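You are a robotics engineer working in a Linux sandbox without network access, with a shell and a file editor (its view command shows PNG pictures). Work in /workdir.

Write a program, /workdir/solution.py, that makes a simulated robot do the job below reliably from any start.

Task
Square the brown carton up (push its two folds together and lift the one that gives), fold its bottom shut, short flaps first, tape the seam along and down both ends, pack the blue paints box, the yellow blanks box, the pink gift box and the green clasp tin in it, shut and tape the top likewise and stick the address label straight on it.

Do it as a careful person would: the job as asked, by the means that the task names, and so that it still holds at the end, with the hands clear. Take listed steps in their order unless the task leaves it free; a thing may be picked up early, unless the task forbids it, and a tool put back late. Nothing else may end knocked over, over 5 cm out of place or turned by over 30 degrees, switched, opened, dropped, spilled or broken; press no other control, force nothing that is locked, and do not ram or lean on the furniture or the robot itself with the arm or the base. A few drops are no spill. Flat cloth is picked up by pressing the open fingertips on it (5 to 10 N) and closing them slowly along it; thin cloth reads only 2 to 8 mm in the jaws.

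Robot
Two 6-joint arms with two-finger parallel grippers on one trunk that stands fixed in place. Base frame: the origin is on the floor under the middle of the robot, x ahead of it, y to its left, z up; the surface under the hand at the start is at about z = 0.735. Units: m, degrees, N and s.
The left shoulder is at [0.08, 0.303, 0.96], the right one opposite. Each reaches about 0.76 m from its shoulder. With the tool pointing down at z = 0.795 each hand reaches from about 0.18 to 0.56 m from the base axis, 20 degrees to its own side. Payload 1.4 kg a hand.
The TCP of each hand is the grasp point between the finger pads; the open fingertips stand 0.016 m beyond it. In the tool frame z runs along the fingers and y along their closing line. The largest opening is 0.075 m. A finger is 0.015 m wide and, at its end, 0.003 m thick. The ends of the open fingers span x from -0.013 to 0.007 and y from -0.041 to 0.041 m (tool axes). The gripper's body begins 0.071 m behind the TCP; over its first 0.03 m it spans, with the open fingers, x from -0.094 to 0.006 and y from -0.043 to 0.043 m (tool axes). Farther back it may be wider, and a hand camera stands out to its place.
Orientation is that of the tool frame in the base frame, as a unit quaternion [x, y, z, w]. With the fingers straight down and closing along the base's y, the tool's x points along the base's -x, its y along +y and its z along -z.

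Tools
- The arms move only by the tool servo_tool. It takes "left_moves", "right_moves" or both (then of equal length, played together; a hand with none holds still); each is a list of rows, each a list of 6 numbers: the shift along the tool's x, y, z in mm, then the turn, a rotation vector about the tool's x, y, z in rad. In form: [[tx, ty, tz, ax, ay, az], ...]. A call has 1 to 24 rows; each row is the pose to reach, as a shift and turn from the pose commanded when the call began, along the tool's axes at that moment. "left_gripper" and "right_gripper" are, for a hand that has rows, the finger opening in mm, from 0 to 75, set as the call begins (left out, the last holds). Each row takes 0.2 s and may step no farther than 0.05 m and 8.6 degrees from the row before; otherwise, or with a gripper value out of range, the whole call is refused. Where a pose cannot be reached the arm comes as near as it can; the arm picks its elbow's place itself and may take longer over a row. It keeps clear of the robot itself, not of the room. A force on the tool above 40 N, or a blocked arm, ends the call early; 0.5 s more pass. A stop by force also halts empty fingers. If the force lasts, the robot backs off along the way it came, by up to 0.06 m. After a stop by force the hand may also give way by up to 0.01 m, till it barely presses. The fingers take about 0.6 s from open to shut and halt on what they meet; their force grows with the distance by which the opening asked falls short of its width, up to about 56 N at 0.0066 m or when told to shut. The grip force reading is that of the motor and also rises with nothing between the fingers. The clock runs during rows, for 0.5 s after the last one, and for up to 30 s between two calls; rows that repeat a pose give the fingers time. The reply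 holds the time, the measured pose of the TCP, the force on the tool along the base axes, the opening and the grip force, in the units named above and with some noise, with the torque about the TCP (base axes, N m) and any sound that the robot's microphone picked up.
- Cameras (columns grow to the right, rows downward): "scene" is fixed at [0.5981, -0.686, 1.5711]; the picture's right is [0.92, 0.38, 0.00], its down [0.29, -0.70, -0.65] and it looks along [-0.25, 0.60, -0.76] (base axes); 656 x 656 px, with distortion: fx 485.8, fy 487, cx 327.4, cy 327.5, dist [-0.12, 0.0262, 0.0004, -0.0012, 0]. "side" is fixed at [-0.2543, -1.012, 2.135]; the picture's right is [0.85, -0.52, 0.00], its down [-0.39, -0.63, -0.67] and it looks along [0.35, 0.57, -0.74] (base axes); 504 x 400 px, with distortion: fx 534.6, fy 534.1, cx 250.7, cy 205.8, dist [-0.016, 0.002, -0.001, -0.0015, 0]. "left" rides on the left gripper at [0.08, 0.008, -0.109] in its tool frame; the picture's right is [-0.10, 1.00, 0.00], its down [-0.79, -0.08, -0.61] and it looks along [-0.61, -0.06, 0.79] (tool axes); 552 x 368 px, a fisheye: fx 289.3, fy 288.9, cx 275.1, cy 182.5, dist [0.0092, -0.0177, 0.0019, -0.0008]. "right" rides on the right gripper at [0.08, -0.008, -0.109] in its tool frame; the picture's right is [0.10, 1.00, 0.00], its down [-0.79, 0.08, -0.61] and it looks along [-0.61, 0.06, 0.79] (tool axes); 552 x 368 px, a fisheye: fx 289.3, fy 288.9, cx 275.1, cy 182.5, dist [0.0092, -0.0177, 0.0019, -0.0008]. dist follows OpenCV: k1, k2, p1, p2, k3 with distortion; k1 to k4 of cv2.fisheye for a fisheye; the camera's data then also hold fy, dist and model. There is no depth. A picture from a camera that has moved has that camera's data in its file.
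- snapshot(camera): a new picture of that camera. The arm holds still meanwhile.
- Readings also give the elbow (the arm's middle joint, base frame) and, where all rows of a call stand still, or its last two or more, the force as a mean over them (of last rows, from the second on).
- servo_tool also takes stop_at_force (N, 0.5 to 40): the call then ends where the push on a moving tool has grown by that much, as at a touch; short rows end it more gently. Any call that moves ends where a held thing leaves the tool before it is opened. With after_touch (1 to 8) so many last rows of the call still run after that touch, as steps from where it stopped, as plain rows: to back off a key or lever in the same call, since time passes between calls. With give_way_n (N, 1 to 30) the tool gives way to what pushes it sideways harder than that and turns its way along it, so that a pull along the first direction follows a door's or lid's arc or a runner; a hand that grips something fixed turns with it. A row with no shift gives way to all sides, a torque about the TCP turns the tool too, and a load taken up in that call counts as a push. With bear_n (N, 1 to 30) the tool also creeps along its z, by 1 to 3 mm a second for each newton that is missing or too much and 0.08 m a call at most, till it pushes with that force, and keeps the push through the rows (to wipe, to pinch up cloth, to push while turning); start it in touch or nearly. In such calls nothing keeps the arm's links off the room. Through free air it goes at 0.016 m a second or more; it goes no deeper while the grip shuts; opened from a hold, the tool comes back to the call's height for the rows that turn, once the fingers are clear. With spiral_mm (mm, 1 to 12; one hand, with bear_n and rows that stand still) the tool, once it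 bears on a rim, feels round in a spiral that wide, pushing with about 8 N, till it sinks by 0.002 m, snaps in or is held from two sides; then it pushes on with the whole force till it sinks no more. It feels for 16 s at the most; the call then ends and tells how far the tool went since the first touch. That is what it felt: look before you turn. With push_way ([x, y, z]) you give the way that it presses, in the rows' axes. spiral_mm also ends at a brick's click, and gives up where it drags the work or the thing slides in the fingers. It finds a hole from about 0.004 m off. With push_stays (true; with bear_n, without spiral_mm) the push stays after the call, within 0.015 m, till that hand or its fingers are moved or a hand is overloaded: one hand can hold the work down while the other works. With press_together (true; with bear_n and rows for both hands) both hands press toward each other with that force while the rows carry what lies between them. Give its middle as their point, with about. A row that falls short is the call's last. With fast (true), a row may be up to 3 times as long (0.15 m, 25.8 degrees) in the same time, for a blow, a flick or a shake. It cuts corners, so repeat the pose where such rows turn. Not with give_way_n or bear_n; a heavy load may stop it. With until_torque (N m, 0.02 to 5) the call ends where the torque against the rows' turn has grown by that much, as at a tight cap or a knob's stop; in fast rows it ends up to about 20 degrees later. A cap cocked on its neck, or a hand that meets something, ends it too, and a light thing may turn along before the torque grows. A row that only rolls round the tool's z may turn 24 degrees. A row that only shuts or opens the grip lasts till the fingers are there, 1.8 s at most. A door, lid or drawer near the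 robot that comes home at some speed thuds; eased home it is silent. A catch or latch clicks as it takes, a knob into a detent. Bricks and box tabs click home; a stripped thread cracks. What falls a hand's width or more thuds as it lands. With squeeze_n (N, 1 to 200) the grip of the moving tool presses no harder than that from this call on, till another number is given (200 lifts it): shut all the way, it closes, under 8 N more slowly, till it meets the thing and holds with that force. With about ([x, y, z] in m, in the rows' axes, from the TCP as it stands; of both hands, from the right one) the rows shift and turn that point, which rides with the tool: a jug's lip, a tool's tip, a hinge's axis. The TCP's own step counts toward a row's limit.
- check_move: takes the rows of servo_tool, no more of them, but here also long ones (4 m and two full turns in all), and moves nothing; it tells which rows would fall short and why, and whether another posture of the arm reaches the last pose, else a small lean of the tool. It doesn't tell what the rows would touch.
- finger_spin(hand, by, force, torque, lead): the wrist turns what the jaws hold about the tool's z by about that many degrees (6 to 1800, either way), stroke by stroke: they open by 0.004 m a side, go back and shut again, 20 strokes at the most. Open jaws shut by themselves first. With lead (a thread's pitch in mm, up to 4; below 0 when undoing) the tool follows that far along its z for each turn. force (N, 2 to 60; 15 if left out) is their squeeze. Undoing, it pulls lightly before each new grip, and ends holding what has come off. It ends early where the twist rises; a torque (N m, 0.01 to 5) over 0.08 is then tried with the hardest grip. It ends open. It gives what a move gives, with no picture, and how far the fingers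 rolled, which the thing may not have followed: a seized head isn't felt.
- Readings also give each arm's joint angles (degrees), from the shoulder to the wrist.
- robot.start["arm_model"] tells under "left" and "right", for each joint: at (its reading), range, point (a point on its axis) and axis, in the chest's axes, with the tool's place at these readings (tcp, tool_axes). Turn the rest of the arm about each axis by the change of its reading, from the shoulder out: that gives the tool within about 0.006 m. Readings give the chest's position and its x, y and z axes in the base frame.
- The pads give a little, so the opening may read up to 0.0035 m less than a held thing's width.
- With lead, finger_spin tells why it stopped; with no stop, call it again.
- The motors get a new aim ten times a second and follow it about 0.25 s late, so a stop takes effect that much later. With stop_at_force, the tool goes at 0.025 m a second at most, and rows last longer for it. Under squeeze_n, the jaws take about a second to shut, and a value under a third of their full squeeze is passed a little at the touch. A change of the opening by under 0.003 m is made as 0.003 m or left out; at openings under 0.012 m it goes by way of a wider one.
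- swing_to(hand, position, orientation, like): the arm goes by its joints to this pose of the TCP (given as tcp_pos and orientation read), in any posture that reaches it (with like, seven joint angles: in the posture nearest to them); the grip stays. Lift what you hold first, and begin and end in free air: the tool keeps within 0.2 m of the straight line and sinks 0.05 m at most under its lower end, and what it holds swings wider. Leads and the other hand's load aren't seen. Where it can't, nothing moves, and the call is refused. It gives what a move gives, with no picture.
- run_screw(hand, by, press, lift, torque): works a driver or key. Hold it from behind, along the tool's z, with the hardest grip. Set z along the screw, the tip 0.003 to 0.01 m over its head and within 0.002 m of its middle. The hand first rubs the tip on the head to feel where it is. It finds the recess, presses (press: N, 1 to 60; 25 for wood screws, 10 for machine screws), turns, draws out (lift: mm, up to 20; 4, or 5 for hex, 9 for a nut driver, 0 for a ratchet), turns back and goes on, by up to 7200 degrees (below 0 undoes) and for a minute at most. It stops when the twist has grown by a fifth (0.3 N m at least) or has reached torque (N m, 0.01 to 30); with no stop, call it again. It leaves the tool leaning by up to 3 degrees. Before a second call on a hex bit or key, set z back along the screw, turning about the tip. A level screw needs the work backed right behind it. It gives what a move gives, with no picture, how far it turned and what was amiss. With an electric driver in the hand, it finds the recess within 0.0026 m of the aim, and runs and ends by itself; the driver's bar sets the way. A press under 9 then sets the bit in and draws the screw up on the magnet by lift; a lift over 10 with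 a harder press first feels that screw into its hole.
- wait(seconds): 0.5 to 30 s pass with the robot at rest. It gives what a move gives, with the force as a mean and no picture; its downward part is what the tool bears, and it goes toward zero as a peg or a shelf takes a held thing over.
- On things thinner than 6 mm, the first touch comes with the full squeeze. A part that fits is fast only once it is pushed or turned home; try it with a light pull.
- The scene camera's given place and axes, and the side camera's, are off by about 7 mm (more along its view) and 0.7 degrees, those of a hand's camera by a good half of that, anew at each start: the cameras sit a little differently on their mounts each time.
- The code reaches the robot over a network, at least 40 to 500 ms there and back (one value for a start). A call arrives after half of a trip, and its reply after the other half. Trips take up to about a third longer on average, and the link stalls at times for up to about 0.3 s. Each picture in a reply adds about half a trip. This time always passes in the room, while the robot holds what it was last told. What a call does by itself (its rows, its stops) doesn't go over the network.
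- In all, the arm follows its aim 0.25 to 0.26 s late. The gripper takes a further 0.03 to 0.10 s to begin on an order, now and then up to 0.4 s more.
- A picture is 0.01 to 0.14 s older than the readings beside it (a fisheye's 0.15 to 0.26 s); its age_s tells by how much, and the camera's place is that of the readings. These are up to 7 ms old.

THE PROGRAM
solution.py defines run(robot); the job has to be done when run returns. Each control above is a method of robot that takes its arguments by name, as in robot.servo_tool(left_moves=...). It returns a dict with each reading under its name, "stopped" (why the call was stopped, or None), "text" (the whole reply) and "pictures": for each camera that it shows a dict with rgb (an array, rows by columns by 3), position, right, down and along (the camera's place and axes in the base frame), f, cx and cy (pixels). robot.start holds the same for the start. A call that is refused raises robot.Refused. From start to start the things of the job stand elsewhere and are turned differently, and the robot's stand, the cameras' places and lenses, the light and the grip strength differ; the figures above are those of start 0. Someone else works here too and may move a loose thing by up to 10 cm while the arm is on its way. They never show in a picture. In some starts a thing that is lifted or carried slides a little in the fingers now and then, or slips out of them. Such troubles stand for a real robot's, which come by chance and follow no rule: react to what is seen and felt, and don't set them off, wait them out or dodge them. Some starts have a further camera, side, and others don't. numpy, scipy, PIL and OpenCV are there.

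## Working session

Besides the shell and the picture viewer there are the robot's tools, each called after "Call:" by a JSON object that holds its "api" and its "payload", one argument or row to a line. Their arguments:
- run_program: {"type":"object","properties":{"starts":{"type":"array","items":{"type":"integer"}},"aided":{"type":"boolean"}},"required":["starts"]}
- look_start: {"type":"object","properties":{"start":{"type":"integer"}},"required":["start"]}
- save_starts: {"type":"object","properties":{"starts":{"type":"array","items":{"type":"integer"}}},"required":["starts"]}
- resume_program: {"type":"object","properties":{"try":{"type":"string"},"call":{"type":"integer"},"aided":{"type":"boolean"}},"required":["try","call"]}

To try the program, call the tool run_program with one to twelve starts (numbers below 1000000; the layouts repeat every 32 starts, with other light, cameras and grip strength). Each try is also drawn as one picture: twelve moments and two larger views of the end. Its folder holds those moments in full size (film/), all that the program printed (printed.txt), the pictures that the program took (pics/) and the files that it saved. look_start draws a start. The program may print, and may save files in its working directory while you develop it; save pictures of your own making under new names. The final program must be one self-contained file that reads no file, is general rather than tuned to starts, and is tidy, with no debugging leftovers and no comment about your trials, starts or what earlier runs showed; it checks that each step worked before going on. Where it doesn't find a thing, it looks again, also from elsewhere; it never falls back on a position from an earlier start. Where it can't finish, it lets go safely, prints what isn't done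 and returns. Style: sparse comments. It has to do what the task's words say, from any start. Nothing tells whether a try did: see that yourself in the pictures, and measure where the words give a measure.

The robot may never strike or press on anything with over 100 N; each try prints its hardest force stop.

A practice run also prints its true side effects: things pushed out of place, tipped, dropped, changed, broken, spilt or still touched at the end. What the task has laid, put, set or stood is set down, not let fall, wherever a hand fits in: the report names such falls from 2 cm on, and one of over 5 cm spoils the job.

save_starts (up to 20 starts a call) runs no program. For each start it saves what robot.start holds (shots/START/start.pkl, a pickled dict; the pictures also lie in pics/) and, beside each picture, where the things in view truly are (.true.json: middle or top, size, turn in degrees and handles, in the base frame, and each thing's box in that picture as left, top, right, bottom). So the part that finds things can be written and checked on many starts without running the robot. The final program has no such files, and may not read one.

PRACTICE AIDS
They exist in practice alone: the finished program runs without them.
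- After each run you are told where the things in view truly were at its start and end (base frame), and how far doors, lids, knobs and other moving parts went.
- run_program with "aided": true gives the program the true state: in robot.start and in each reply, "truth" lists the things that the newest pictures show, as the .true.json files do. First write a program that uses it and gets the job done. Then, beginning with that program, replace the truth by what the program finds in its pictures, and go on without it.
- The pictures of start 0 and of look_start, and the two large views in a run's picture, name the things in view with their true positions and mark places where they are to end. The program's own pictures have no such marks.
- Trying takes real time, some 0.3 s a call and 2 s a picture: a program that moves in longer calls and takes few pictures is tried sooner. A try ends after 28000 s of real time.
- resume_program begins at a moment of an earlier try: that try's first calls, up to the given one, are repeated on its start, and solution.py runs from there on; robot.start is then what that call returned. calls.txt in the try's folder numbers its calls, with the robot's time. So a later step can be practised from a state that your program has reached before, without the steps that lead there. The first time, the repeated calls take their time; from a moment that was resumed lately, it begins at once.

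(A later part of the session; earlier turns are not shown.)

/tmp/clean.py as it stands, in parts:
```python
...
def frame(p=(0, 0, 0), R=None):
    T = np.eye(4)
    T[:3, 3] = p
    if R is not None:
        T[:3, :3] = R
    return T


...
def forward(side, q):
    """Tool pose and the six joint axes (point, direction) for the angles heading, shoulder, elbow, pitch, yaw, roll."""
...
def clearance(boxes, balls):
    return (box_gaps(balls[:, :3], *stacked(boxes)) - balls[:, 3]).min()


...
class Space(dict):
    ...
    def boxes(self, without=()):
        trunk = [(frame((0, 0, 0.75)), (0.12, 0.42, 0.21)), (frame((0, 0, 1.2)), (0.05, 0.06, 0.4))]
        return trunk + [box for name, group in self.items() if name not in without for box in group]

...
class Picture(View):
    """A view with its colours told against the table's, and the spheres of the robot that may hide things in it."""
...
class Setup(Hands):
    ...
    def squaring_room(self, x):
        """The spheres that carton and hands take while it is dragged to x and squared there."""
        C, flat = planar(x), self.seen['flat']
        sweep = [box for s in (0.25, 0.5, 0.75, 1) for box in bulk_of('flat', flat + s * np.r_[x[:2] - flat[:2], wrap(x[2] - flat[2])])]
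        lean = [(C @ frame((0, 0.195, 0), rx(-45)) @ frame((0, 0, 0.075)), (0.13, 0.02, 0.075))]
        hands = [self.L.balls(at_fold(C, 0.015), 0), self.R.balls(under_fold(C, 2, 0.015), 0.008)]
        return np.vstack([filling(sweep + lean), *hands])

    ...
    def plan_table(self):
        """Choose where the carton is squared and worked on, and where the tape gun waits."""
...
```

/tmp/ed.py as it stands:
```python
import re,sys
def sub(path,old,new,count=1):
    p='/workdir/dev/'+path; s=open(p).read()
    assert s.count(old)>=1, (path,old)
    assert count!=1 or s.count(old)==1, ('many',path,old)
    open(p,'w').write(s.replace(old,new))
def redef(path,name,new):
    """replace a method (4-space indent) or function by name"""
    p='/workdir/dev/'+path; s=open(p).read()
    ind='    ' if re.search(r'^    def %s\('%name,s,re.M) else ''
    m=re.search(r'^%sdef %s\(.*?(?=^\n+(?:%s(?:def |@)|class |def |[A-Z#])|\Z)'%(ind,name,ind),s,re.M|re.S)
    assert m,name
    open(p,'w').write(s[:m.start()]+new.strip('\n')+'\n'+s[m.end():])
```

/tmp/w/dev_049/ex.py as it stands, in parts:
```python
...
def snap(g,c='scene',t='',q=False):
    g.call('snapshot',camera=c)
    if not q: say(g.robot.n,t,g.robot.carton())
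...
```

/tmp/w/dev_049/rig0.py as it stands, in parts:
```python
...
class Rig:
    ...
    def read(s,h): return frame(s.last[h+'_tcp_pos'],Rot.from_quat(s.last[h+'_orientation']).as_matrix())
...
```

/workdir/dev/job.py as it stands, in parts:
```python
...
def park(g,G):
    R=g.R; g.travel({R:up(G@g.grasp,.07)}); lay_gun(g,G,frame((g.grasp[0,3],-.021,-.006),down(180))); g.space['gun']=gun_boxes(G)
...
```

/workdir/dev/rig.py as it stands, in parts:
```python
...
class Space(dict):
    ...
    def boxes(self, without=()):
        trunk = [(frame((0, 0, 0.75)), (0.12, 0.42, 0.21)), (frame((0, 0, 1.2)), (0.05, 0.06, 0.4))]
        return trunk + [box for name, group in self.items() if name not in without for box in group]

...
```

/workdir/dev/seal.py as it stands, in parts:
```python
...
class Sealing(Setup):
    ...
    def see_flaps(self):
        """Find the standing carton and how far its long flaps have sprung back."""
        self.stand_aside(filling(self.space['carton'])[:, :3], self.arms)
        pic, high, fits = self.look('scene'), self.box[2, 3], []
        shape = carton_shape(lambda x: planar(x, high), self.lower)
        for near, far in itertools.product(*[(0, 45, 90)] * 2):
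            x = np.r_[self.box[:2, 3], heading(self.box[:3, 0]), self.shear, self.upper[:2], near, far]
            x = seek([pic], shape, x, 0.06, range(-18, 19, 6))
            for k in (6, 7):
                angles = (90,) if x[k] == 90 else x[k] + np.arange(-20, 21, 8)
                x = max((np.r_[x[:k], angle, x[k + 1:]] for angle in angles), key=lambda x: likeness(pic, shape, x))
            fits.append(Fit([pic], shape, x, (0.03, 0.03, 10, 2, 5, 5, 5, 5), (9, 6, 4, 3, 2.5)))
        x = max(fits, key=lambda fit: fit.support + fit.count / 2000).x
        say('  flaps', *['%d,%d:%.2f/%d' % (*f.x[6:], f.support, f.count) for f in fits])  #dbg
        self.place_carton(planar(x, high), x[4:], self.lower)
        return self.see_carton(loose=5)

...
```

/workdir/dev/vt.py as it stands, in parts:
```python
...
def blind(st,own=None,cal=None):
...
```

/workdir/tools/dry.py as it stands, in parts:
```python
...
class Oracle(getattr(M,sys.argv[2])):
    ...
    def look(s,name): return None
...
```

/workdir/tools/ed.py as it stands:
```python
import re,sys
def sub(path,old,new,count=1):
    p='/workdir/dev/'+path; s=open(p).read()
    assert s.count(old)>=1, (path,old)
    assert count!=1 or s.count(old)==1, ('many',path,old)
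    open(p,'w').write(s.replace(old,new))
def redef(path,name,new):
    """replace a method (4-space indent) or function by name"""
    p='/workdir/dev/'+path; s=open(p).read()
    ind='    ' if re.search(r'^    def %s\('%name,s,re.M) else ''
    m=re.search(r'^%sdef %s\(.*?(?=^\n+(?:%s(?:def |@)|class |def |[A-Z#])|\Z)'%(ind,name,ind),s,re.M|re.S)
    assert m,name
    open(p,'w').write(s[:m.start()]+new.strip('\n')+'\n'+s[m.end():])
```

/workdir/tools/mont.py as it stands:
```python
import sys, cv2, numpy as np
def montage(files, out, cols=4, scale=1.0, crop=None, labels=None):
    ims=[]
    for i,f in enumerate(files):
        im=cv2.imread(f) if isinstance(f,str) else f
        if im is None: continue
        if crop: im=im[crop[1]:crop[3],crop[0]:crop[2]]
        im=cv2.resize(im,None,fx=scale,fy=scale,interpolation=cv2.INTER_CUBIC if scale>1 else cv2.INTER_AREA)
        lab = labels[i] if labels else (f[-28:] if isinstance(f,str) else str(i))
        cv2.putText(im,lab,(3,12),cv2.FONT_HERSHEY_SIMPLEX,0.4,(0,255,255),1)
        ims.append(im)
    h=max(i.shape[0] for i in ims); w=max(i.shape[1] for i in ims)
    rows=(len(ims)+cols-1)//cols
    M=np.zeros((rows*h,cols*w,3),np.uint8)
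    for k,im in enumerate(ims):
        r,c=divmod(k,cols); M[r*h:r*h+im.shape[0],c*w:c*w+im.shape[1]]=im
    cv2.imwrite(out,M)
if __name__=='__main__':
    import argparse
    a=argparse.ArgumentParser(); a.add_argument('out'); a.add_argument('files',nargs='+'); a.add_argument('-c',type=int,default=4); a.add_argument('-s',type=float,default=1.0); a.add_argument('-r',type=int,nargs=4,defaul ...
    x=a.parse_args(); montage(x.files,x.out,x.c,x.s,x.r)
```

```bash
cd /workdir; cat > /tmp/t.py <<'EOF'
import sys; sys.path.insert(0,'/workdir/dev')
from vt import *
for l in open('/workdir/runs/067_start0/log.txt'):
    w=l.split()
    if len(w)>4 and w[3]=='elbow':
        q=vec(float(w[0]),float(w[1]),float(w[4])-1,float(w[6])+1,0,0); T,P,_=forward(1,q)
        print(q[:4],'cam',at(T,(.085,0,-.115)),'wrist',P[4], 'first' if w[11]=='2,' else '')
EOF
python3 /tmp/t.py; grep -h "would meet" runs/0[3-6]*/log.txt | grep -v "^[0-9-]* [0-9-]* [0-9]* elbow" | sed -E 's/.*"(left|right) hand.*the arm would meet ([a-z'"'"' ]*);.*/\1 \2/' | sort | uniq -c
```

```text
[ 10. -35. 169.  -4.] cam [0.158 0.317 0.87 ] wrist [0.201 0.325 1.002] 
[ 10. -35. 141.  44.] cam [0.13  0.312 0.993] wrist [0.215 0.327 1.102] 
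[ 10. -35. 131.  84.] cam [0.05  0.298 1.085] wrist [0.177 0.321 1.136] first
[ 10. -12. 171. -29.] cam [0.18  0.321 0.832] wrist [0.223 0.329 0.963] 
[ 10. -12. 161.   1.] cam [0.152 0.316 0.866] wrist [0.237 0.331 0.975] 
[ 10. -12. 137.  55.] cam [0.13  0.312 1.001] wrist [0.257 0.335 1.053] 
[ 10.  10. 159. -19.] cam [0.181 0.321 0.818] wrist [0.265 0.336 0.927] 
[ 10.  10. 155.  15.] cam [0.117 0.31  0.873] wrist [0.244 0.333 0.925] 
[ 10.  35. 171. -56.] cam [0.128 0.312 0.757] wrist [0.213 0.327 0.866] 
[ 10.  35. 141.   4.] cam [0.178 0.321 0.811] wrist [0.305 0.343 0.862] 
[-30. -35. 169.  -4.] cam [0.146 0.25  0.87 ] wrist [0.184 0.228 1.002] 
[-30. -35. 141.  44.] cam [0.122 0.264 0.993] wrist [0.196 0.221 1.102] 
[-30. -35. 131.  84.] cam [0.051 0.305 1.085] wrist [0.163 0.241 1.136] first
[-30. -12. 167. -25.] cam [0.178 0.232 0.842] wrist [0.216 0.21  0.974] 
[-30. -12. 161.   1.] cam [0.141 0.253 0.866] wrist [0.216 0.21  0.975] 
[-30. -12. 137.  55.] cam [0.122 0.264 1.001] wrist [0.233 0.2   1.053] 
[-30.  10. 171. -51.] cam [0.177 0.233 0.795] wrist [0.214 0.211 0.926] 
[-30.  10. 155. -15.] cam [0.18  0.231 0.826] wrist [0.254 0.188 0.935] 
[-30.  10. 151.  19.] cam [0.123 0.263 0.883] wrist [0.235 0.199 0.934] 
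[-30.  35. 169. -54.] cam [0.127 0.261 0.755] wrist [0.202 0.218 0.864] 
[-30.  35. 137.   8.] cam [0.178 0.232 0.817] wrist [0.289 0.168 0.868] 
[ 60. -35. 167.  -2.] cam [0.112 0.39  0.877] wrist [0.134 0.428 1.009] 
[ 60. -35. 141.  44.] cam [0.096 0.362 0.993] wrist [0.139 0.436 1.102] 
[ 60. -35. 131.  84.] cam [0.055 0.291 1.085] wrist [0.119 0.403 1.136] first
[ 60. -12. 159. -17.] cam [0.141 0.44  0.866] wrist [0.163 0.478 0.998] 
[ 60. -12. 157.   5.] cam [0.113 0.392 0.879] wrist [0.156 0.466 0.988] 
[ 60. -12. 137.  55.] cam [0.096 0.362 1.001] wrist [0.16  0.473 1.053] 
[ 60.  10. 163. -43.] cam [0.144 0.446 0.805] wrist [0.166 0.484 0.937] 
[ 60.  10. 145.  -5.] cam [0.147 0.451 0.85 ] wrist [0.19  0.526 0.959] 
[ 60.  10. 147.  23.] cam [0.104 0.376 0.893] wrist [0.168 0.488 0.944] 
[ 60.  35. 171. -76.] cam [0.126 0.414 0.75 ] wrist [0.147 0.451 0.882] 
[ 60.  35. 163. -48.] cam [0.112 0.39  0.752] wrist [0.155 0.464 0.861] 
[ 60.  35. 129.  16.] cam [0.144 0.445 0.832] wrist [0.208 0.557 0.883] 
      1   [308] servo_tool None ['right hand out of reach, approached as far as the arm can: row 6 (row 6: the arm would meet the other arm; short by 0.005 m and 4.0 degrees)', 'the right forearm leant on something, up to 4 N']
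      1   [309] servo_tool None ['right hand out of reach, approached as far as the arm can: row 1 (row 1: the arm would meet the other arm; short by 0.007 m and 5.0 degrees)']
      1   [310] servo_tool None ['right hand out of reach, approached as far as the arm can: row 1 (row 1: the arm would meet the other arm; short by 0.006 m and 5.0 degrees)']
      1   [311] servo_tool None ['right hand out of reach, approached as far as the arm can: row 1 (row 1: the arm would meet the other arm; short by 0.006 m and 5.0 degrees)']
      1   [312] servo_tool None ['right hand out of reach, approached as far as the arm can: row 1 (row 1: the arm would meet the other arm; short by 0.006 m and 5.0 degrees)']
      1   [313] servo_tool None ['right hand out of reach, approached as far as the arm can: row 1 (row 1: the arm would meet the other arm; short by 0.006 m and 5.0 degrees)']
      1   [314] servo_tool None ['right hand out of reach, approached as far as the arm can: row 1 (row 1: the arm would meet the other arm; short by 0.006 m and 5.0 degrees)']
      1   [315] servo_tool None ['right hand out of reach, approached as far as the arm can: row 1 (row 1: the arm would meet the other arm; short by 0.006 m and 5.0 degrees)']
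      1   [316] servo_tool None ['right hand out of reach, approached as far as the arm can: row 1 (row 1: the arm would meet the other arm; short by 0.006 m and 5.0 degrees)']
      1   [317] servo_tool None ['right hand out of reach, approached as far as the arm can: row 1 (row 1: the arm would meet the other arm; short by 0.006 m and 5.0 degrees)']
      1   [318] servo_tool None ['right hand out of reach, approached as far as the arm can: row 1 (row 1: the arm would meet the other arm; short by 0.006 m and 5.0 degrees)']
      1   [319] servo_tool None ['right hand out of reach, approached as far as the arm can: row 1 (row 1: the arm would meet the other arm; short by 0.006 m and 5.0 degrees)']
      1   [320] servo_tool None ['right hand out of reach, approached as far as the arm can: row 1 (row 1: the arm would meet the other arm; short by 0.005 m and 5.0 degrees)']
      1   [321] servo_tool None ['right hand out of reach, approached as far as the arm can: row 1 (row 1: the arm would meet the other arm; short by 0.005 m and 5.0 degrees)']
      1   [322] servo_tool None ['right hand out of reach, approached as far as the arm can: row 1 (row 1: the arm would meet the other arm; short by 0.006 m and 5.0 degrees)']
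      1   [323] servo_tool None ['right hand out of reach, approached as far as the arm can: row 1 (row 1: the arm would meet the other arm; short by 0.006 m and 5.0 degrees)']
      1   [324] servo_tool None ['right hand out of reach, approached as far as the arm can: row 1 (row 1: the arm would meet the other arm; short by 0.005 m and 5.0 degrees)']
      1   [325] servo_tool None ['right hand out of reach, approached as far as the arm can: row 1 (row 1: the arm would meet the other arm; short by 0.006 m and 5.0 degrees)']
      1   [326] servo_tool None ['right hand out of reach, approached as far as the arm can: row 1 (row 1: the arm would meet the other arm; short by 0.005 m and 5.0 degrees)']
      1   [327] servo_tool None ['right hand out of reach, approached as far as the arm can: row 1 (row 1: the arm would meet the other arm; short by 0.005 m and 5.0 degrees)']
      1   [328] servo_tool None ['right hand out of reach, approached as far as the arm can: row 1 (row 1: the arm would meet the other arm; short by 0.005 m and 5.0 degrees)']
      1   [329] servo_tool None ['right hand out of reach, approached as far as the arm can: row 1 (row 1: the arm would meet the other arm; short by 0.006 m and 5.0 degrees)']
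      1   [330] servo_tool None ['right hand out of reach, approached as far as the arm can: row 1 (row 1: the arm would meet the other arm; short by 0.005 m and 5.0 degrees)']
      1   [331] servo_tool None ['right hand out of reach, approached as far as the arm can: row 1 (row 1: the arm would meet the other arm; short by 0.006 m and 5.0 degrees)']
      1   [332] servo_tool None ['right hand out of reach, approached as far as the arm can: row 1 (row 1: the arm would meet the other arm; short by 0.005 m and 5.0 degrees)']
      1   [333] servo_tool None ['right hand out of reach, approached as far as the arm can: row 1 (row 1: the arm would meet the other arm; short by 0.005 m and 5.0 degrees)']
      1   [334] servo_tool None ['right hand out of reach, approached as far as the arm can: row 1 (row 1: the arm would meet the other arm; short by 0.006 m and 5.0 degrees)']
      1   [335] servo_tool None ['right hand out of reach, approached as far as the arm can: row 1 (row 1: the arm would meet the other arm; short by 0.005 m and 5.0 degrees)']
      1   [336] servo_tool None ['right hand out of reach, approached as far as the arm can: row 1 (row 1: the arm would meet the other arm; short by 0.005 m and 5.0 degrees)']
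      1   [337] servo_tool None ['right hand out of reach, approached as far as the arm can: row 1 (row 1: the arm would meet the other arm; short by 0.006 m and 5.0 degrees)']
      1   [338] servo_tool None ['right hand out of reach, approached as far as the arm can: row 1 (row 1: the arm would meet the other arm; short by 0.006 m and 5.0 degrees)']
      1   [339] servo_tool None ['right hand out of reach, approached as far as the arm can: row 1 (row 1: the arm would meet the other arm; short by 0.005 m and 5.0 degrees)']
      1   [340] servo_tool None ['right hand out of reach, approached as far as the arm can: row 1 (row 1: the arm would meet the other arm; short by 0.006 m and 5.0 degrees)']
      1   [341] servo_tool None ['right hand out of reach, approached as far as the arm can: row 1 (row 1: the arm would meet the other arm; short by 0.005 m and 5.0 degrees)']
      1   [342] servo_tool None ['right hand out of reach, approached as far as the arm can: row 1 (row 1: the arm would meet the other arm; short by 0.005 m and 5.0 degrees)']
      1   [343] servo_tool None ['right hand out of reach, approached as far as the arm can: row 1 (row 1: the arm would meet the other arm; short by 0.005 m and 5.0 degrees)']
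      1   [344] servo_tool None ['right hand out of reach, approached as far as the arm can: row 1 (row 1: the arm would meet the other arm; short by 0.005 m and 5.0 degrees)']
      1   [345] servo_tool None ['right hand out of reach, approached as far as the arm can: row 1 (row 1: the arm would meet the other arm; short by 0.005 m and 5.0 degrees)']
      1   [346] servo_tool None ['right hand out of reach, approached as far as the arm can: row 1 (row 1: the arm would meet the other arm; short by 0.005 m and 5.0 degrees)']
      1   [347] servo_tool None ['right hand out of reach, approached as far as the arm can: row 1 (row 1: the arm would meet the other arm; short by 0.005 m and 5.0 degrees)']
      1   [348] servo_tool None ['right hand out of reach, approached as far as the arm can: row 1 (row 1: the arm would meet the other arm; short by 0.005 m and 5.0 degrees)']
      1   [349] servo_tool None ['right hand out of reach, approached as far as the arm can: row 1 (row 1: the arm would meet the other arm; short by 0.005 m and 5.0 degrees)']
      1   [350] servo_tool None ['right hand out of reach, approached as far as the arm can: row 1 (row 1: the arm would meet the other arm; short by 0.005 m and 5.0 degrees)']
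      1   [351] servo_tool None ['right hand out of reach, approached as far as the arm can: row 1 (row 1: the arm would meet the other arm; short by 0.006 m and 5.0 degrees)']
      1   [352] servo_tool None ['right hand out of reach, approached as far as the arm can: row 1 (row 1: the arm would meet the other arm; short by 0.006 m and 5.0 degrees)']
      1   [353] servo_tool None ['right hand out of reach, approached as far as the arm can: row 1 (row 1: the arm would meet the other arm; short by 0.005 m and 5.0 degrees)']
      1   [354] servo_tool None ['right hand out of reach, approached as far as the arm can: row 1 (row 1: the arm would meet the other arm; short by 0.006 m and 5.0 degrees)']
      1   [355] servo_tool None ['right hand out of reach, approached as far as the arm can: row 1 (row 1: the arm would meet the other arm; short by 0.006 m and 5.0 degrees)']
      1   [356] servo_tool None ['right hand out of reach, approached as far as the arm can: row 1 (row 1: the arm would meet the other arm; short by 0.005 m and 5.0 degrees)']
      1   [357] servo_tool None ['right hand out of reach, approached as far as the arm can: row 1 (row 1: the arm would meet the other arm; short by 0.006 m and 5.0 degrees)']
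      1   [358] servo_tool None ['right hand out of reach, approached as far as the arm can: row 1 (row 1: the arm would meet the other arm; short by 0.005 m and 5.0 degrees)']
      1   [359] servo_tool None ['right hand out of reach, approached as far as the arm can: row 1 (row 1: the arm would meet the other arm; short by 0.005 m and 5.0 degrees)']
      1   [360] servo_tool None ['right hand out of reach, approached as far as the arm can: row 1 (row 1: the arm would meet the other arm; short by 0.005 m and 5.0 degrees)']
      1   [361] servo_tool None ['right hand out of reach, approached as far as the arm can: row 1 (row 1: the arm would meet the other arm; short by 0.005 m and 5.0 degrees)']
      1   [362] servo_tool None ['right hand out of reach, approached as far as the arm can: row 1 (row 1: the arm would meet the other arm; short by 0.006 m and 5.0 degrees)']
      1   [363] servo_tool None ['right hand out of reach, approached as far as the arm can: row 1 (row 1: the arm would meet the other arm; short by 0.006 m and 5.0 degrees)']
      1   [364] servo_tool None ['right hand out of reach, approached as far as the arm can: row 1 (row 1: the arm would meet the other arm; short by 0.005 m and 5.0 degrees)']
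      1   [365] servo_tool None ['right hand out of reach, approached as far as the arm can: row 1 (row 1: the arm would meet the other arm; short by 0.005 m and 5.0 degrees)']
      1   [366] servo_tool None ['right hand out of reach, approached as far as the arm can: row 1 (row 1: the arm would meet the other arm; short by 0.006 m and 5.0 degrees)']
      1   [367] servo_tool None ['right hand out of reach, approached as far as the arm can: row 1 (row 1: the arm would meet the other arm; short by 0.005 m and 5.0 degrees)']
      1   [368] servo_tool None ['right hand out of reach, approached as far as the arm can: row 1 (row 1: the arm would meet the other arm; short by 0.005 m and 5.0 degrees)']
      1   [369] servo_tool None ['right hand out of reach, approached as far as the arm can: row 1 (row 1: the arm would meet the other arm; short by 0.005 m and 5.0 degrees)']
      1   [370] servo_tool None ['right hand out of reach, approached as far as the arm can: row 1 (row 1: the arm would meet the other arm; short by 0.006 m and 5.0 degrees)']
      1   [371] servo_tool None ['right hand out of reach, approached as far as the arm can: row 1 (row 1: the arm would meet the other arm; short by 0.005 m and 5.0 degrees)']
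      1   [372] servo_tool None ['right hand out of reach, approached as far as the arm can: row 1 (row 1: the arm would meet the other arm; short by 0.006 m and 5.0 degrees)']
      1   [373] servo_tool None ['right hand out of reach, approached as far as the arm can: row 1 (row 1: the arm would meet the other arm; short by 0.006 m and 5.0 degrees)']
      1   [374] servo_tool None ['right hand out of reach, approached as far as the arm can: row 1 (row 1: the arm would meet the other arm; short by 0.006 m and 5.0 degrees)']
      1   [375] servo_tool None ['right hand out of reach, approached as far as the arm can: row 1 (row 1: the arm would meet the other arm; short by 0.005 m and 5.0 degrees)']
      1   [376] servo_tool None ['right hand out of reach, approached as far as the arm can: row 1 (row 1: the arm would meet the other arm; short by 0.005 m and 5.0 degrees)']
      1   [377] servo_tool None ['right hand out of reach, approached as far as the arm can: row 1 (row 1: the arm would meet the other arm; short by 0.006 m and 5.0 degrees)']
      1   [378] servo_tool None ['right hand out of reach, approached as far as the arm can: row 1 (row 1: the arm would meet the other arm; short by 0.006 m and 5.0 degrees)']
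< truncated lines 105-539 >
... arm would meet the other arm; short by 0.01 m and 7.0 degrees)']
      1   [823] servo_tool None ['right hand out of reach, approached as far as the arm can: row 1 (row 1: the arm would meet the other arm; short by 0.01 m and 7.0 degrees)']
      1   [824] servo_tool None ['right hand out of reach, approached as far as the arm can: row 1 (row 1: the arm would meet the other arm; short by 0.01 m and 7.0 degrees)']
      1   [825] servo_tool None ['right hand out of reach, approached as far as the arm can: row 1 (row 1: the arm would meet the other arm; short by 0.01 m and 7.0 degrees)']
      1   [826] servo_tool None ['right hand out of reach, approached as far as the arm can: row 1 (row 1: the arm would meet the other arm; short by 0.011 m and 7.0 degrees)']
      1   [827] servo_tool None ['right hand out of reach, approached as far as the arm can: row 1 (row 1: the arm would meet the other arm; short by 0.01 m and 7.0 degrees)']
      1   [828] servo_tool None ['right hand out of reach, approached as far as the arm can: row 1 (row 1: the arm would meet the other arm; short by 0.01 m and 7.0 degrees)']
      1   [829] servo_tool None ['right hand out of reach, approached as far as the arm can: row 1 (row 1: the arm would meet the other arm; short by 0.01 m and 7.0 degrees)']
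      1   [830] servo_tool None ['right hand out of reach, approached as far as the arm can: row 1 (row 1: the arm would meet the other arm; short by 0.01 m and 7.0 degrees)']
      1   [831] servo_tool None ['right hand out of reach, approached as far as the arm can: row 1 (row 1: the arm would meet the other arm; short by 0.01 m and 7.0 degrees)']
      1   [832] servo_tool None ['right hand out of reach, approached as far as the arm can: row 1 (row 1: the arm would meet the other arm; short by 0.01 m and 7.0 degrees)']
      1   [833] servo_tool None ['right hand out of reach, approached as far as the arm can: row 1 (row 1: the arm would meet the other arm; short by 0.01 m and 7.0 degrees)']
      1   [834] servo_tool None ['right hand out of reach, approached as far as the arm can: row 1 (row 1: the arm would meet the other arm; short by 0.01 m and 7.0 degrees)']
      1   [835] servo_tool None ['right hand out of reach, approached as far as the arm can: row 1 (row 1: the arm would meet the other arm; short by 0.01 m and 7.0 degrees)']
      1   [836] servo_tool None ['right hand out of reach, approached as far as the arm can: row 1 (row 1: the arm would meet the other arm; short by 0.011 m and 7.0 degrees)']
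      1   [837] servo_tool None ['right hand out of reach, approached as far as the arm can: row 1 (row 1: the arm would meet the other arm; short by 0.01 m and 7.0 degrees)']
      1   [838] servo_tool None ['right hand out of reach, approached as far as the arm can: row 1 (row 1: the arm would meet the other arm; short by 0.01 m and 7.0 degrees)']
      1   [839] servo_tool None ['right hand out of reach, approached as far as the arm can: row 1 (row 1: the arm would meet the other arm; short by 0.011 m and 7.0 degrees)']
      1   [840] servo_tool None ['right hand out of reach, approached as far as the arm can: row 1 (row 1: the arm would meet the other arm; short by 0.011 m and 7.0 degrees)']
      1   [841] servo_tool None ['right hand out of reach, approached as far as the arm can: row 1 (row 1: the arm would meet the other arm; short by 0.01 m and 7.0 degrees)']
      1   [842] servo_tool None ['right hand out of reach, approached as far as the arm can: row 1 (row 1: the arm would meet the other arm; short by 0.01 m and 7.0 degrees)']
      1   [843] servo_tool None ['right hand out of reach, approached as far as the arm can: row 1 (row 1: the arm would meet the other arm; short by 0.01 m and 7.0 degrees)']
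      1   [844] servo_tool None ['right hand out of reach, approached as far as the arm can: row 1 (row 1: the arm would meet the other arm; short by 0.01 m and 7.0 degrees)']
      1   [845] servo_tool None ['right hand out of reach, approached as far as the arm can: row 1 (row 1: the arm would meet the other arm; short by 0.01 m and 7.0 degrees)']
      1   [846] servo_tool None ['right hand out of reach, approached as far as the arm can: row 1 (row 1: the arm would meet the other arm; short by 0.01 m and 7.0 degrees)']
      1   [847] servo_tool None ['right hand out of reach, approached as far as the arm can: row 1 (row 1: the arm would meet the other arm; short by 0.01 m and 7.0 degrees)']
      1   [848] servo_tool None ['right hand out of reach, approached as far as the arm can: row 1 (row 1: the arm would meet the other arm; short by 0.01 m and 7.0 degrees)']
      1   [849] servo_tool None ['right hand out of reach, approached as far as the arm can: row 1 (row 1: the arm would meet the other arm; short by 0.01 m and 7.0 degrees)']
      1   [84] servo_tool None ['right hand out of reach, approached as far as the arm can: row 4 (row 4: the arm would meet the other arm; short by 0.008 m and 1.0 degrees)']
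      1   [850] servo_tool None ['right hand out of reach, approached as far as the arm can: row 1 (row 1: the arm would meet the other arm; short by 0.01 m and 7.0 degrees)']
      1   [851] servo_tool None ['right hand out of reach, approached as far as the arm can: row 1 (row 1: the arm would meet the other arm; short by 0.011 m and 7.0 degrees)']
      1   [852] servo_tool None ['right hand out of reach, approached as far as the arm can: row 1 (row 1: the arm would meet the other arm; short by 0.011 m and 7.0 degrees)']
      1   [853] servo_tool None ['right hand out of reach, approached as far as the arm can: row 1 (row 1: the arm would meet the other arm; short by 0.01 m and 7.0 degrees)']
      1   [854] servo_tool None ['right hand out of reach, approached as far as the arm can: row 1 (row 1: the arm would meet the other arm; short by 0.009 m and 7.0 degrees)']
      1   [855] servo_tool None ['right hand out of reach, approached as far as the arm can: row 1 (row 1: the arm would meet the other arm; short by 0.01 m and 7.0 degrees)']
      1   [856] servo_tool None ['right hand out of reach, approached as far as the arm can: row 1 (row 1: the arm would meet the other arm; short by 0.009 m and 7.0 degrees)']
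      1   [857] servo_tool None ['right hand out of reach, approached as far as the arm can: row 1 (row 1: the arm would meet the other arm; short by 0.01 m and 7.0 degrees)']
      1   [858] servo_tool None ['right hand out of reach, approached as far as the arm can: row 1 (row 1: the arm would meet the other arm; short by 0.01 m and 7.0 degrees)']
      1   [859] servo_tool None ['right hand out of reach, approached as far as the arm can: row 1 (row 1: the arm would meet the other arm; short by 0.011 m and 7.0 degrees)']
      1   [860] servo_tool None ['right hand out of reach, approached as far as the arm can: row 1 (row 1: the arm would meet the other arm; short by 0.009 m and 7.0 degrees)']
      1   [861] servo_tool None ['right hand out of reach, approached as far as the arm can: row 1 (row 1: the arm would meet the other arm; short by 0.01 m and 7.0 degrees)']
      1   [862] servo_tool None ['right hand out of reach, approached as far as the arm can: row 1 (row 1: the arm would meet the other arm; short by 0.01 m and 7.0 degrees)']
      1   [863] servo_tool None ['right hand out of reach, approached as far as the arm can: row 1 (row 1: the arm would meet the other arm; short by 0.01 m and 7.0 degrees)']
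      1   [864] servo_tool None ['right hand out of reach, approached as far as the arm can: row 1 (row 1: the arm would meet the other arm; short by 0.01 m and 7.0 degrees)']
      1   [865] servo_tool None ['right hand out of reach, approached as far as the arm can: row 1 (row 1: the arm would meet the other arm; short by 0.01 m and 7.0 degrees)']
      1   [866] servo_tool None ['right hand out of reach, approached as far as the arm can: row 1 (row 1: the arm would meet the other arm; short by 0.01 m and 7.0 degrees)']
      1   [867] servo_tool None ['right hand out of reach, approached as far as the arm can: row 1 (row 1: the arm would meet the other arm; short by 0.01 m and 7.0 degrees)']
      1   [868] servo_tool None ['right hand out of reach, approached as far as the arm can: row 1 (row 1: the arm would meet the other arm; short by 0.008 m and 7.0 degrees)']
      1   [869] servo_tool None ['right hand out of reach, approached as far as the arm can: row 1 (row 1: the arm would meet the other arm; short by 0.009 m and 6.0 degrees)']
      1   [870] servo_tool None ['right hand out of reach, approached as far as the arm can: row 1 (row 1: the arm would meet the other arm; short by 0.009 m and 6.0 degrees)']
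      1   [871] servo_tool None ['right hand out of reach, approached as far as the arm can: row 1 (row 1: the arm would meet the other arm; short by 0.009 m and 6.0 degrees)']
      1   [872] servo_tool None ['right hand out of reach, approached as far as the arm can: row 1 (row 1: the arm would meet the other arm; short by 0.009 m and 6.0 degrees)']
      1   [873] servo_tool None ['right hand out of reach, approached as far as the arm can: row 1 (row 1: the arm would meet the other arm; short by 0.009 m and 6.0 degrees)']
      1   [874] servo_tool None ['right hand out of reach, approached as far as the arm can: row 1 (row 1: the arm would meet the other arm; short by 0.009 m and 6.0 degrees)']
      1   [875] servo_tool None ['right hand out of reach, approached as far as the arm can: row 1 (row 1: the arm would meet the other arm; short by 0.008 m and 6.0 degrees)']
      1   [876] servo_tool None ['right hand out of reach, approached as far as the arm can: row 1 (row 1: the arm would meet the other arm; short by 0.008 m and 6.0 degrees)']
      1   [877] servo_tool None ['right hand out of reach, approached as far as the arm can: row 1 (row 1: the arm would meet the other arm; short by 0.009 m and 6.0 degrees)']
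      1   [878] servo_tool None ['right hand out of reach, approached as far as the arm can: row 1 (row 1: the arm would meet the other arm; short by 0.009 m and 6.0 degrees)']
      1   [879] servo_tool None ['right hand out of reach, approached as far as the arm can: row 1 (row 1: the arm would meet the other arm; short by 0.009 m and 6.0 degrees)']
      1   [880] servo_tool None ['right hand out of reach, approached as far as the arm can: row 1 (row 1: the arm would meet the other arm; short by 0.008 m and 6.0 degrees)']
      1   [881] servo_tool None ['right hand out of reach, approached as far as the arm can: row 1 (row 1: the arm would meet the other arm; short by 0.009 m and 6.0 degrees)']
      1   [882] servo_tool None ['right hand out of reach, approached as far as the arm can: row 1 (row 1: the arm would meet the other arm; short by 0.008 m and 6.0 degrees)']
      1   [883] servo_tool None ['right hand out of reach, approached as far as the arm can: row 1 (row 1: the arm would meet the other arm; short by 0.009 m and 6.0 degrees)']
      1   [884] servo_tool None ['right hand out of reach, approached as far as the arm can: row 1 (row 1: the arm would meet the other arm; short by 0.008 m and 6.0 degrees)']
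      1   [885] servo_tool None ['right hand out of reach, approached as far as the arm can: row 1 (row 1: the arm would meet the other arm; short by 0.008 m and 6.0 degrees)']
      1   [886] servo_tool None ['right hand out of reach, approached as far as the arm can: row 1 (row 1: the arm would meet the other arm; short by 0.008 m and 6.0 degrees)']
      1   [887] servo_tool None ['right hand out of reach, approached as far as the arm can: row 1 (row 1: the arm would meet the other arm; short by 0.009 m and 6.0 degrees)']
      1   [888] servo_tool None ['right hand out of reach, approached as far as the arm can: row 1 (row 1: the arm would meet the other arm; short by 0.008 m and 6.0 degrees)']
      1   [889] servo_tool None ['right hand out of reach, approached as far as the arm can: row 1 (row 1: the arm would meet the other arm; short by 0.008 m and 6.0 degrees)']
      1   [890] servo_tool None ['right hand out of reach, approached as far as the arm can: row 1 (row 1: the arm would meet the other arm; short by 0.008 m and 6.0 degrees)']
      1   [891] servo_tool None ['right hand out of reach, approached as far as the arm can: row 1 (row 1: the arm would meet the other arm; short by 0.008 m and 6.0 degrees)']
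      1   [892] servo_tool None ['right hand out of reach, approached as far as the arm can: row 1 (row 1: the arm would meet the other arm; short by 0.009 m and 6.0 degrees)']
      1   [893] servo_tool None ['right hand out of reach, approached as far as the arm can: row 1 (row 1: the arm would meet the other arm; short by 0.008 m and 6.0 degrees)']
      1   [894] servo_tool None ['right hand out of reach, approached as far as the arm can: row 1 (row 1: the arm would meet the other arm; short by 0.008 m and 6.0 degrees)']
      1   [895] servo_tool None ['right hand out of reach, approached as far as the arm can: row 1 (row 1: the arm would meet the other arm; short by 0.009 m and 6.0 degrees)']
      1   [896] servo_tool None ['right hand out of reach, approached as far as the arm can: row 1 (row 1: the arm would meet the other arm; short by 0.009 m and 6.0 degrees)']
      1   [897] servo_tool None ['right hand out of reach, approached as far as the arm can: row 1 (row 1: the arm would meet the other arm; short by 0.008 m and 6.0 degrees)']
      1   [898] servo_tool None ['right hand out of reach, approached as far as the arm can: row 1 (row 1: the arm would meet the other arm; short by 0.008 m and 6.0 degrees)']
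      1   [899] servo_tool None ['right hand out of reach, approached as far as the arm can: row 1 (row 1: the arm would meet the other arm; short by 0.008 m and 6.0 degrees)']
      1   [900] servo_tool None ['right hand out of reach, approached as far as the arm can: row 1 (row 1: the arm would meet the other arm; short by 0.008 m and 6.0 degrees)']
      1   [901] servo_tool None ['right hand out of reach, approached as far as the arm can: row 1 (row 1: the arm would meet the other arm; short by 0.009 m and 6.0 degrees)']
      1   [902] servo_tool None ['right hand out of reach, approached as far as the arm can: row 1 (row 1: the arm would meet the other arm; short by 0.008 m and 6.0 degrees)']
      1   [903] servo_tool None ['right hand out of reach, approached as far as the arm can: row 1 (row 1: the arm would meet the other arm; short by 0.008 m and 6.0 degrees)']
      1   [904] servo_tool None ['right hand out of reach, approached as far as the arm can: row 1 (row 1: the arm would meet the other arm; short by 0.008 m and 6.0 degrees)']
      1   [90] servo_tool None ['right hand out of reach, approached as far as the arm can: row 2 (row 2: the arm would meet the other arm; short by 0.004 m and 1.0 degrees)']
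     38 left the robot's body
      1 right the robot's body
```

```bash
cd /workdir; cat > /tmp/e.py <<'EOF'
exec(open('/workdir/tools/ed.py').read())
sub('rig.py','''        return trunk + [box''','''        trunk += [(frame((0.06, y, z)), half) for y in (-0.3, 0.3) for z, half in ((0.815, (0.1, 0.11, 0.04)), (1, (0.05, 0.05, 0.05)))]
        return trunk + [box''')
EOF
python3 /tmp/e.py; cat > tools/snap.py <<'EOF'
"""offline: a Job whose look() replays a saved picture"""
import sys,os,glob; sys.path.insert(0,'/workdir/dev'); os.makedirs('/tmp/dry',exist_ok=True); os.chdir('/tmp/dry')
from vt import *
from work import *
import harness
def load(run,n):
    f=glob.glob(f'/workdir/runs/{run}/snaps/{n:04d}_*.pkl')[0]; d,T,blind,cast,truth=pickle.load(open(f,'rb'))
    d=dict(d,rgb=cv2.imread(f[:-3]+'png')[:,:,::-1]); p=Picture(d,T,blind.astype(float),cast); p.truth=truth; return p
class Mute:
    n=0
    def __getattr__(s,k): return lambda *a,**b:''
def job(run,ck,pic=None):
    g=pickle.load(open(f'/workdir/runs/{run}/ck/{ck}.pkl','rb')); g.robot=Mute(); g.stand_aside=lambda *a:None
    if pic is not None: g.look=lambda name:pic
    return g
harness._log=sys.stdout
EOF
cat > /tmp/t.py <<'EOF'
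exec(open('/workdir/tools/snap.py').read())
for run,ck,n,x in (('065_start71',266,303,None),('065_start71',199,201,None),('064_start58',332,334,None),('064_start58',556,558,None),('064_start58',607,656,None),('064_start58',697,699,None)):
    ns=sorted(int(f[-14:-10]) for f in glob.glob(f'/workdir/runs/{run}/snaps/*scene.pkl')); n=min(ns,key=lambda k:abs(k-n-.4))
    g=job(run,ck,load(run,n)); t=time.time(); g.see_flaps(); print(run,n,g.upper.round(),round(time.time()-t,1))
EOF
python3 /tmp/t.py 2>&1 | cut -c1-200 | head -20; python3 tools/dry.py work Job "$(cat /tmp/all.txt)" 2>&1 | cut -c1-170 | head -34
```

```text
  flaps 7,3:0.68/139 7,51:0.92/181 8,89:0.77/139 58,3:0.63/126 57,50:0.84/163 58,89:0.69/123 89,3:0.59/119 89,50:0.79/155 89,88:0.65/117
065_start71 303 [90. 90.  8. 51.] 2.2
  flaps -4,0:0.98/213 -4,1:0.99/214 -4,88:0.82/159 65,0:0.89/184 64,0:0.88/183 67,88:0.72/133 87,0:0.91/187 87,0:0.91/187 86,88:0.74/137
065_start71 201 [91. 92. -5.  1.] 2.0
  flaps 14,-4:0.66/118 21,66:0.67/116 21,85:0.76/129 65,4:0.77/123 65,66:0.83/116 65,85:0.85/121 86,4:0.83/130 86,66:0.86/121 86,85:0.94/130
064_start58 334 [90. 90. 86. 84.] 1.7
  flaps 0,3:0.87/123 0,24:0.84/122 0,89:0.95/127 20,-5:0.65/97 21,23:0.60/86 21,84:0.65/87 90,-5:0.59/81 91,23:0.54/71 87,89:0.81/96
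064_start58 558 [91. 67. -1. 89.] 1.6
  flaps 12,4:0.87/109 12,25:0.84/106 12,88:0.96/111 25,4:0.77/109 25,25:0.74/104 25,88:0.84/109 88,4:0.89/112 88,25:0.84/108 88,88:0.96/113
064_start58 656 [90. 90. 88. 88.] 1.7
  flaps 12,4:0.82/101 12,66:0.85/100 12,86:0.92/107 25,4:0.74/102 25,66:0.76/101 25,86:0.82/108 85,4:0.84/107 85,66:0.88/106 85,85:0.96/113
064_start58 699 [90. 90. 84. 84.] 1.6
0 891s/12s peel_label:l:fixed=-2 
1 961s/13s peel_label:l:fixed=-2 
2 854s/11s peel_label:l:fixed=-2 
3 966s/14s raise_fold:r:room=-1 peel_label:l:fixed=-3 
4 886s/13s peel_label:l:fixed=-2 
5 959s/13s stand_up:r:trunk=-20 peel_label:l:fixed=-2 
6 893s/11s put:r:fixed=-9 peel_label:l:fixed=-2 
7 884s/11s peel_label:l:fixed=-2 
8 1014s/13s peel_label:l:fixed=-2 
9 858s/11s peel_label:l:fixed=-2 
10 851s/11s peel_label:l:fixed=-2 
11 985s/14s peel_label:l:fixed=-3 
12 881s/12s peel_label:l:fixed=-2 
13 869s/12s peel_label:l:fixed=-2 
14 906s/11s peel_label:l:fixed=-2 
15 874s/11s peel_label:l:fixed=-2 
16 927s/12s peel_label:l:fixed=-2 
17 911s/11s peel_label:l:fixed=-2 
18 922s/12s peel_label:l:fixed=-2 
19 900s/12s put:r:fixed=-14 peel_label:l:fixed=-2 
20 954s/12s peel_label:l:fixed=-2 
21 898s/13s peel_label:l:fixed=-2 
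22 921s/12s peel_label:l:fixed=-2 
23 938s/12s peel_label:l:fixed=-2 
24 980s/13s peel_label:l:fixed=-2 
25 931s/12s peel_label:l:fixed=-2 
26 912s/12s take:l:fixed=1 peel_label:l:fixed=-2 
27 881s/12s peel_label:l:fixed=-2 
28 885s/12s peel_label:l:fixed=-2 
29 894s/12s peel_label:l:fixed=-2 
30 860s/11s peel_label:l:fixed=-2 
31 886s/14s peel_label:l:fixed=-2 
```

```bash
cd /workdir; cat > /tmp/e.py <<'EOF'
exec(open('/workdir/tools/ed.py').read())
sub('seal.py',"itertools.product(*[(0, 45, 90)] * 2):","itertools.product(*[(45, 90) if angle > 80 else (0, 45) for angle in self.upper[2:]]):")
sub('seal.py',"key=lambda fit: fit.support + fit.count / 2000).x","key=lambda fit: fit.support + (fit.count - np.abs(fit.x[4:] - self.upper).sum()) / 2000).x")
EOF
python3 /tmp/e.py; python3 /tmp/t.py 2>&1 | cut -c1-200 | grep -v flaps | head; cat > /tmp/p.txt <<'EOF'
g.space.pop("unknown",0); g.plan_table(); print(g.squaring.round(2),g.park.round(2),'near %.2f'%g.near,'flat',g.seen['flat'].round(2),'label',g.seen['label'].round(2),'gap %.3f'%clearance(g.space.boxes(('flat','gun',*GOODS)),g.squaring_room(g.squaring)),end=' ')
EOF
python3 tools/dry.py work Job "$(cat /tmp/p.txt)" 2>&1 | cut -c1-150 | head -34
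```

```text
065_start71 303 [90. 90. 58. 51.] 1.0
065_start71 201 [91. 92. -5.  1.] 1.1
064_start58 334 [90. 90. 86. 84.] 0.8
064_start58 558 [91. 66. -1.  4.] 0.9
064_start58 656 [90. 90. 88. 88.] 0.8
064_start58 699 [90. 90. 84. 84.] 0.8
[ 0.44 -0.08  0.  ] [  0.31  -0.41 -80.  ] near 0.24 flat [  0.46   0.08 -13.34] label [ 0.61  0.31 -1.  ] gap 0.029 0 0s/2s 
[  0.43  -0.02 -10.  ] [ 0.55 -0.35 65.  ] near 0.34 flat [0.46 0.12 9.84] label [0.67 0.41 0.  ] gap 0.092 1 0s/2s 
[ 0.44 -0.05  0.  ] [   0.55   -0.5  -110.  ] near 0.24 flat [ 0.45  0.05 10.97] label [0.6  0.35 7.  ] gap 0.035 2 0s/2s 
[ 0.44 -0.14 10.  ] [  0.31  -0.47 -95.  ] near 0.24 flat [ 0.46 -0.04 -3.43] label [0.61 0.2  2.  ] gap 0.019 3 0s/3s 
[0.45 0.01 0.  ] [ 0.55 -0.41 65.  ] near 0.39 flat [  0.52   0.08 -14.45] label [0.78 0.4  8.  ] gap 0.155 4 0s/3s 
[ 0.42 -0.02 20.  ] [  0.28  -0.38 -95.  ] near 0.19 flat [ 0.42 -0.09 27.33] label [0.53 0.21 7.  ] gap 0.014 5 0s/2s 
[ 0.45 -0.02  0.  ] [  0.43  -0.44 -80.  ] near 0.34 flat [0.54 0.15 6.91] label [ 0.62  0.47 -8.  ] gap 0.095 6 0s/1s 
[ 0.44 -0.02  0.  ] [  0.31  -0.32 -80.  ] near 0.24 flat [ 0.5   0.11 12.14] label [ 0.59  0.45 23.  ] gap 0.062 7 0s/1s 
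[ 0.44 -0.02 10.  ] [ 0.37 -0.44 65.  ] near 0.29 flat [ 0.47 -0.1  -0.  ] label [0.61 0.23 0.  ] gap 0.021 8 0s/2s 
[ 0.44 -0.05  0.  ] [  0.4   -0.47 -95.  ] near 0.24 flat [ 0.4   0.06 -7.48] label [0.61 0.35 1.  ] gap 0.037 9 0s/2s 
[ 0.44 -0.02  0.  ] [   0.55   -0.47 -110.  ] near 0.24 flat [ 0.42  0.05 -0.  ] label [0.56 0.38 0.  ] gap 0.032 10 0s/2s 
[ 0.44 -0.02 10.  ] [   0.28   -0.56 -110.  ] near 0.19 flat [ 0.3  -0.06  3.43] label [ 0.59  0.17 12.  ] gap 0.019 11 0s/2s 
[ 0.44 -0.02  0.  ] [  0.28  -0.47 -95.  ] near 0.19 flat [  0.42   0.06 -71.38] label [0.51 0.38 0.  ] gap 0.028 12 0s/2s 
[ 0.44 -0.02  0.  ] [  0.43  -0.44 -80.  ] near 0.24 flat [ 0.42  0.05 -0.  ] label [0.56 0.38 0.  ] gap 0.032 13 0s/2s 
[ 0.44 -0.11 10.  ] [  0.43  -0.56 -95.  ] near 0.24 flat [ 0.44  0.   -9.74] label [ 0.63  0.21 -9.  ] gap 0.018 14 0s/2s 
[  0.43  -0.02 -10.  ] [ 0.55 -0.35 65.  ] near 0.34 flat [0.48 0.14 4.57] label [  0.56   0.5  -27.  ] gap 0.107 15 0s/2s 
[ 0.44 -0.11  0.  ] [   0.31   -0.53 -110.  ] near 0.24 flat [ 0.37 -0.03  3.43] label [ 0.57  0.29 -2.  ] gap 0.030 16 0s/2s 
[  0.43  -0.02 -10.  ] [ 0.49 -0.44 65.  ] near 0.34 flat [ 0.52 -0.   -0.  ] label [0.66 0.33 0.  ] gap 0.030 17 0s/1s 
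[ 0.45 -0.02  0.  ] [  0.55  -0.56 -95.  ] near 0.34 flat [ 0.49 -0.09 -6.91] label [0.71 0.23 2.  ] gap 0.066 18 0s/1s 
[ 0.44 -0.05 10.  ] [   0.31   -0.56 -110.  ] near 0.24 flat [ 0.4  -0.16  1.15] label [  0.61   0.19 -22.  ] gap 0.019 19 0s/2s 
[ 0.44 -0.08  0.  ] [  0.4  -0.5 -95. ] near 0.24 flat [ 0.42 -0.   -0.  ] label [0.56 0.33 0.  ] gap 0.042 20 0s/1s 
[ 0.44 -0.11 10.  ] [   0.37   -0.56 -110.  ] near 0.29 flat [ 0.49 -0.12  1.72] label [  0.62   0.16 -21.  ] gap 0.019 21 0s/1s 
[ 0.44 -0.05  0.  ] [   0.55   -0.5  -110.  ] near 0.29 flat [ 0.47 -0.   -0.3 ] label [0.61 0.33 0.  ] gap 0.023 22 0s/1s 
[ 0.44 -0.02  0.  ] [  0.43  -0.44 -80.  ] near 0.24 flat [ 0.42  0.05 -0.  ] label [0.56 0.38 0.  ] gap 0.032 23 0s/1s 
[ 0.44 -0.02  0.  ] [  0.31  -0.38 -80.  ] near 0.19 flat [ 0.36  0.08 27.33] label [ 0.54  0.44 -6.  ] gap 0.048 24 0s/1s 
[ 0.44 -0.02  0.  ] [   0.55   -0.47 -110.  ] near 0.19 flat [  0.44   0.06 -65.47] label [0.51 0.38 0.  ] gap 0.028 25 0s/2s 
[ 0.44 -0.02  0.  ] [  0.31  -0.38 -80.  ] near 0.24 flat [ 0.41  0.06 -9.84] label [ 0.56  0.39 -4.  ] gap 0.027 26 0s/1s 
[ 0.44 -0.02  0.  ] [   0.55   -0.47 -110.  ] near 0.24 flat [ 0.44  0.07 96.34] label [0.55 0.44 5.  ] gap 0.055 27 0s/1s 
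[ 0.44 -0.08  0.  ] [   0.28   -0.5  -110.  ] near 0.19 flat [ 0.37 -0.06 -0.31] label [ 0.56  0.32 33.  ] gap 0.026 28 0s/2s 
[ 0.44 -0.02  0.  ] [  0.31  -0.38 -80.  ] near 0.24 flat [0.38 0.07 9.18] label [0.6  0.42 4.  ] gap 0.069 29 0s/1s 
[ 0.45 -0.02  0.  ] [   0.55   -0.47 -110.  ] near 0.34 flat [ 0.52  0.05 -0.  ] label [0.66 0.38 0.  ] gap 0.062 30 0s/1s 
[  0.44  -0.11 -10.  ] [   0.55   -0.5  -110.  ] near 0.29 flat [ 0.44 -0.01 -2.86] label [ 0.63  0.26 27.  ] gap 0.027 31 0s/3s 
```

```bash
cd /workdir; R=runs/065_start64; grep -E "^[0-9]+ (out|\('label)" $R/log.txt | cut -c1-40; ls $R/snaps | grep png | awk -F_ '($1>440 && $1<552) || $1>882' | tr '\n' ' '
```

```text
471 out l lag [ 2. -2.  3.] P [-0.  0. -
497 out l lag [ 4. -2.  1.] P [-1.  1.  
523 out l lag [ 6. -3.  6.] P [-1.  0. -
550 out r lag [-0.  1.  4.] P [ 0. -0. -
894 ('label', 0.0) l lag [ 2.  2. 10.] P
0447_scene.png 0448_scene.png 0449_scene.png 0452_left.png 0459_scene.png 0473_left.png 0474_scene.png 0479_left.png 0486_scene.png 0499_left.png 0500_scene.png 0505_left.png 0513_scene.png 0525_left.png 0527_scene.png 0531_right.png 0539_scene.png 0883_scene.png 0884_scene.png 0887_left.png 0898_left.png 0899_scene.png 0900_scene.png 0904_left.png 0905_scene.png 0944_scene.png 0945_scene.png 
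```

```bash
cd /workdir; S=runs/065_start64/snaps; python3 tools/mont.py /tmp/m.png $S/0473_left.png $S/0499_left.png $S/0525_left.png $S/0552_right.png $S/0898_left.png $S/0904_left.png -c 3 -s 0.9; ls $S/055*png
```

```text
runs/065_start64/snaps/0552_right.png
runs/065_start64/snaps/0553_scene.png
runs/065_start64/snaps/0554_scene.png
```

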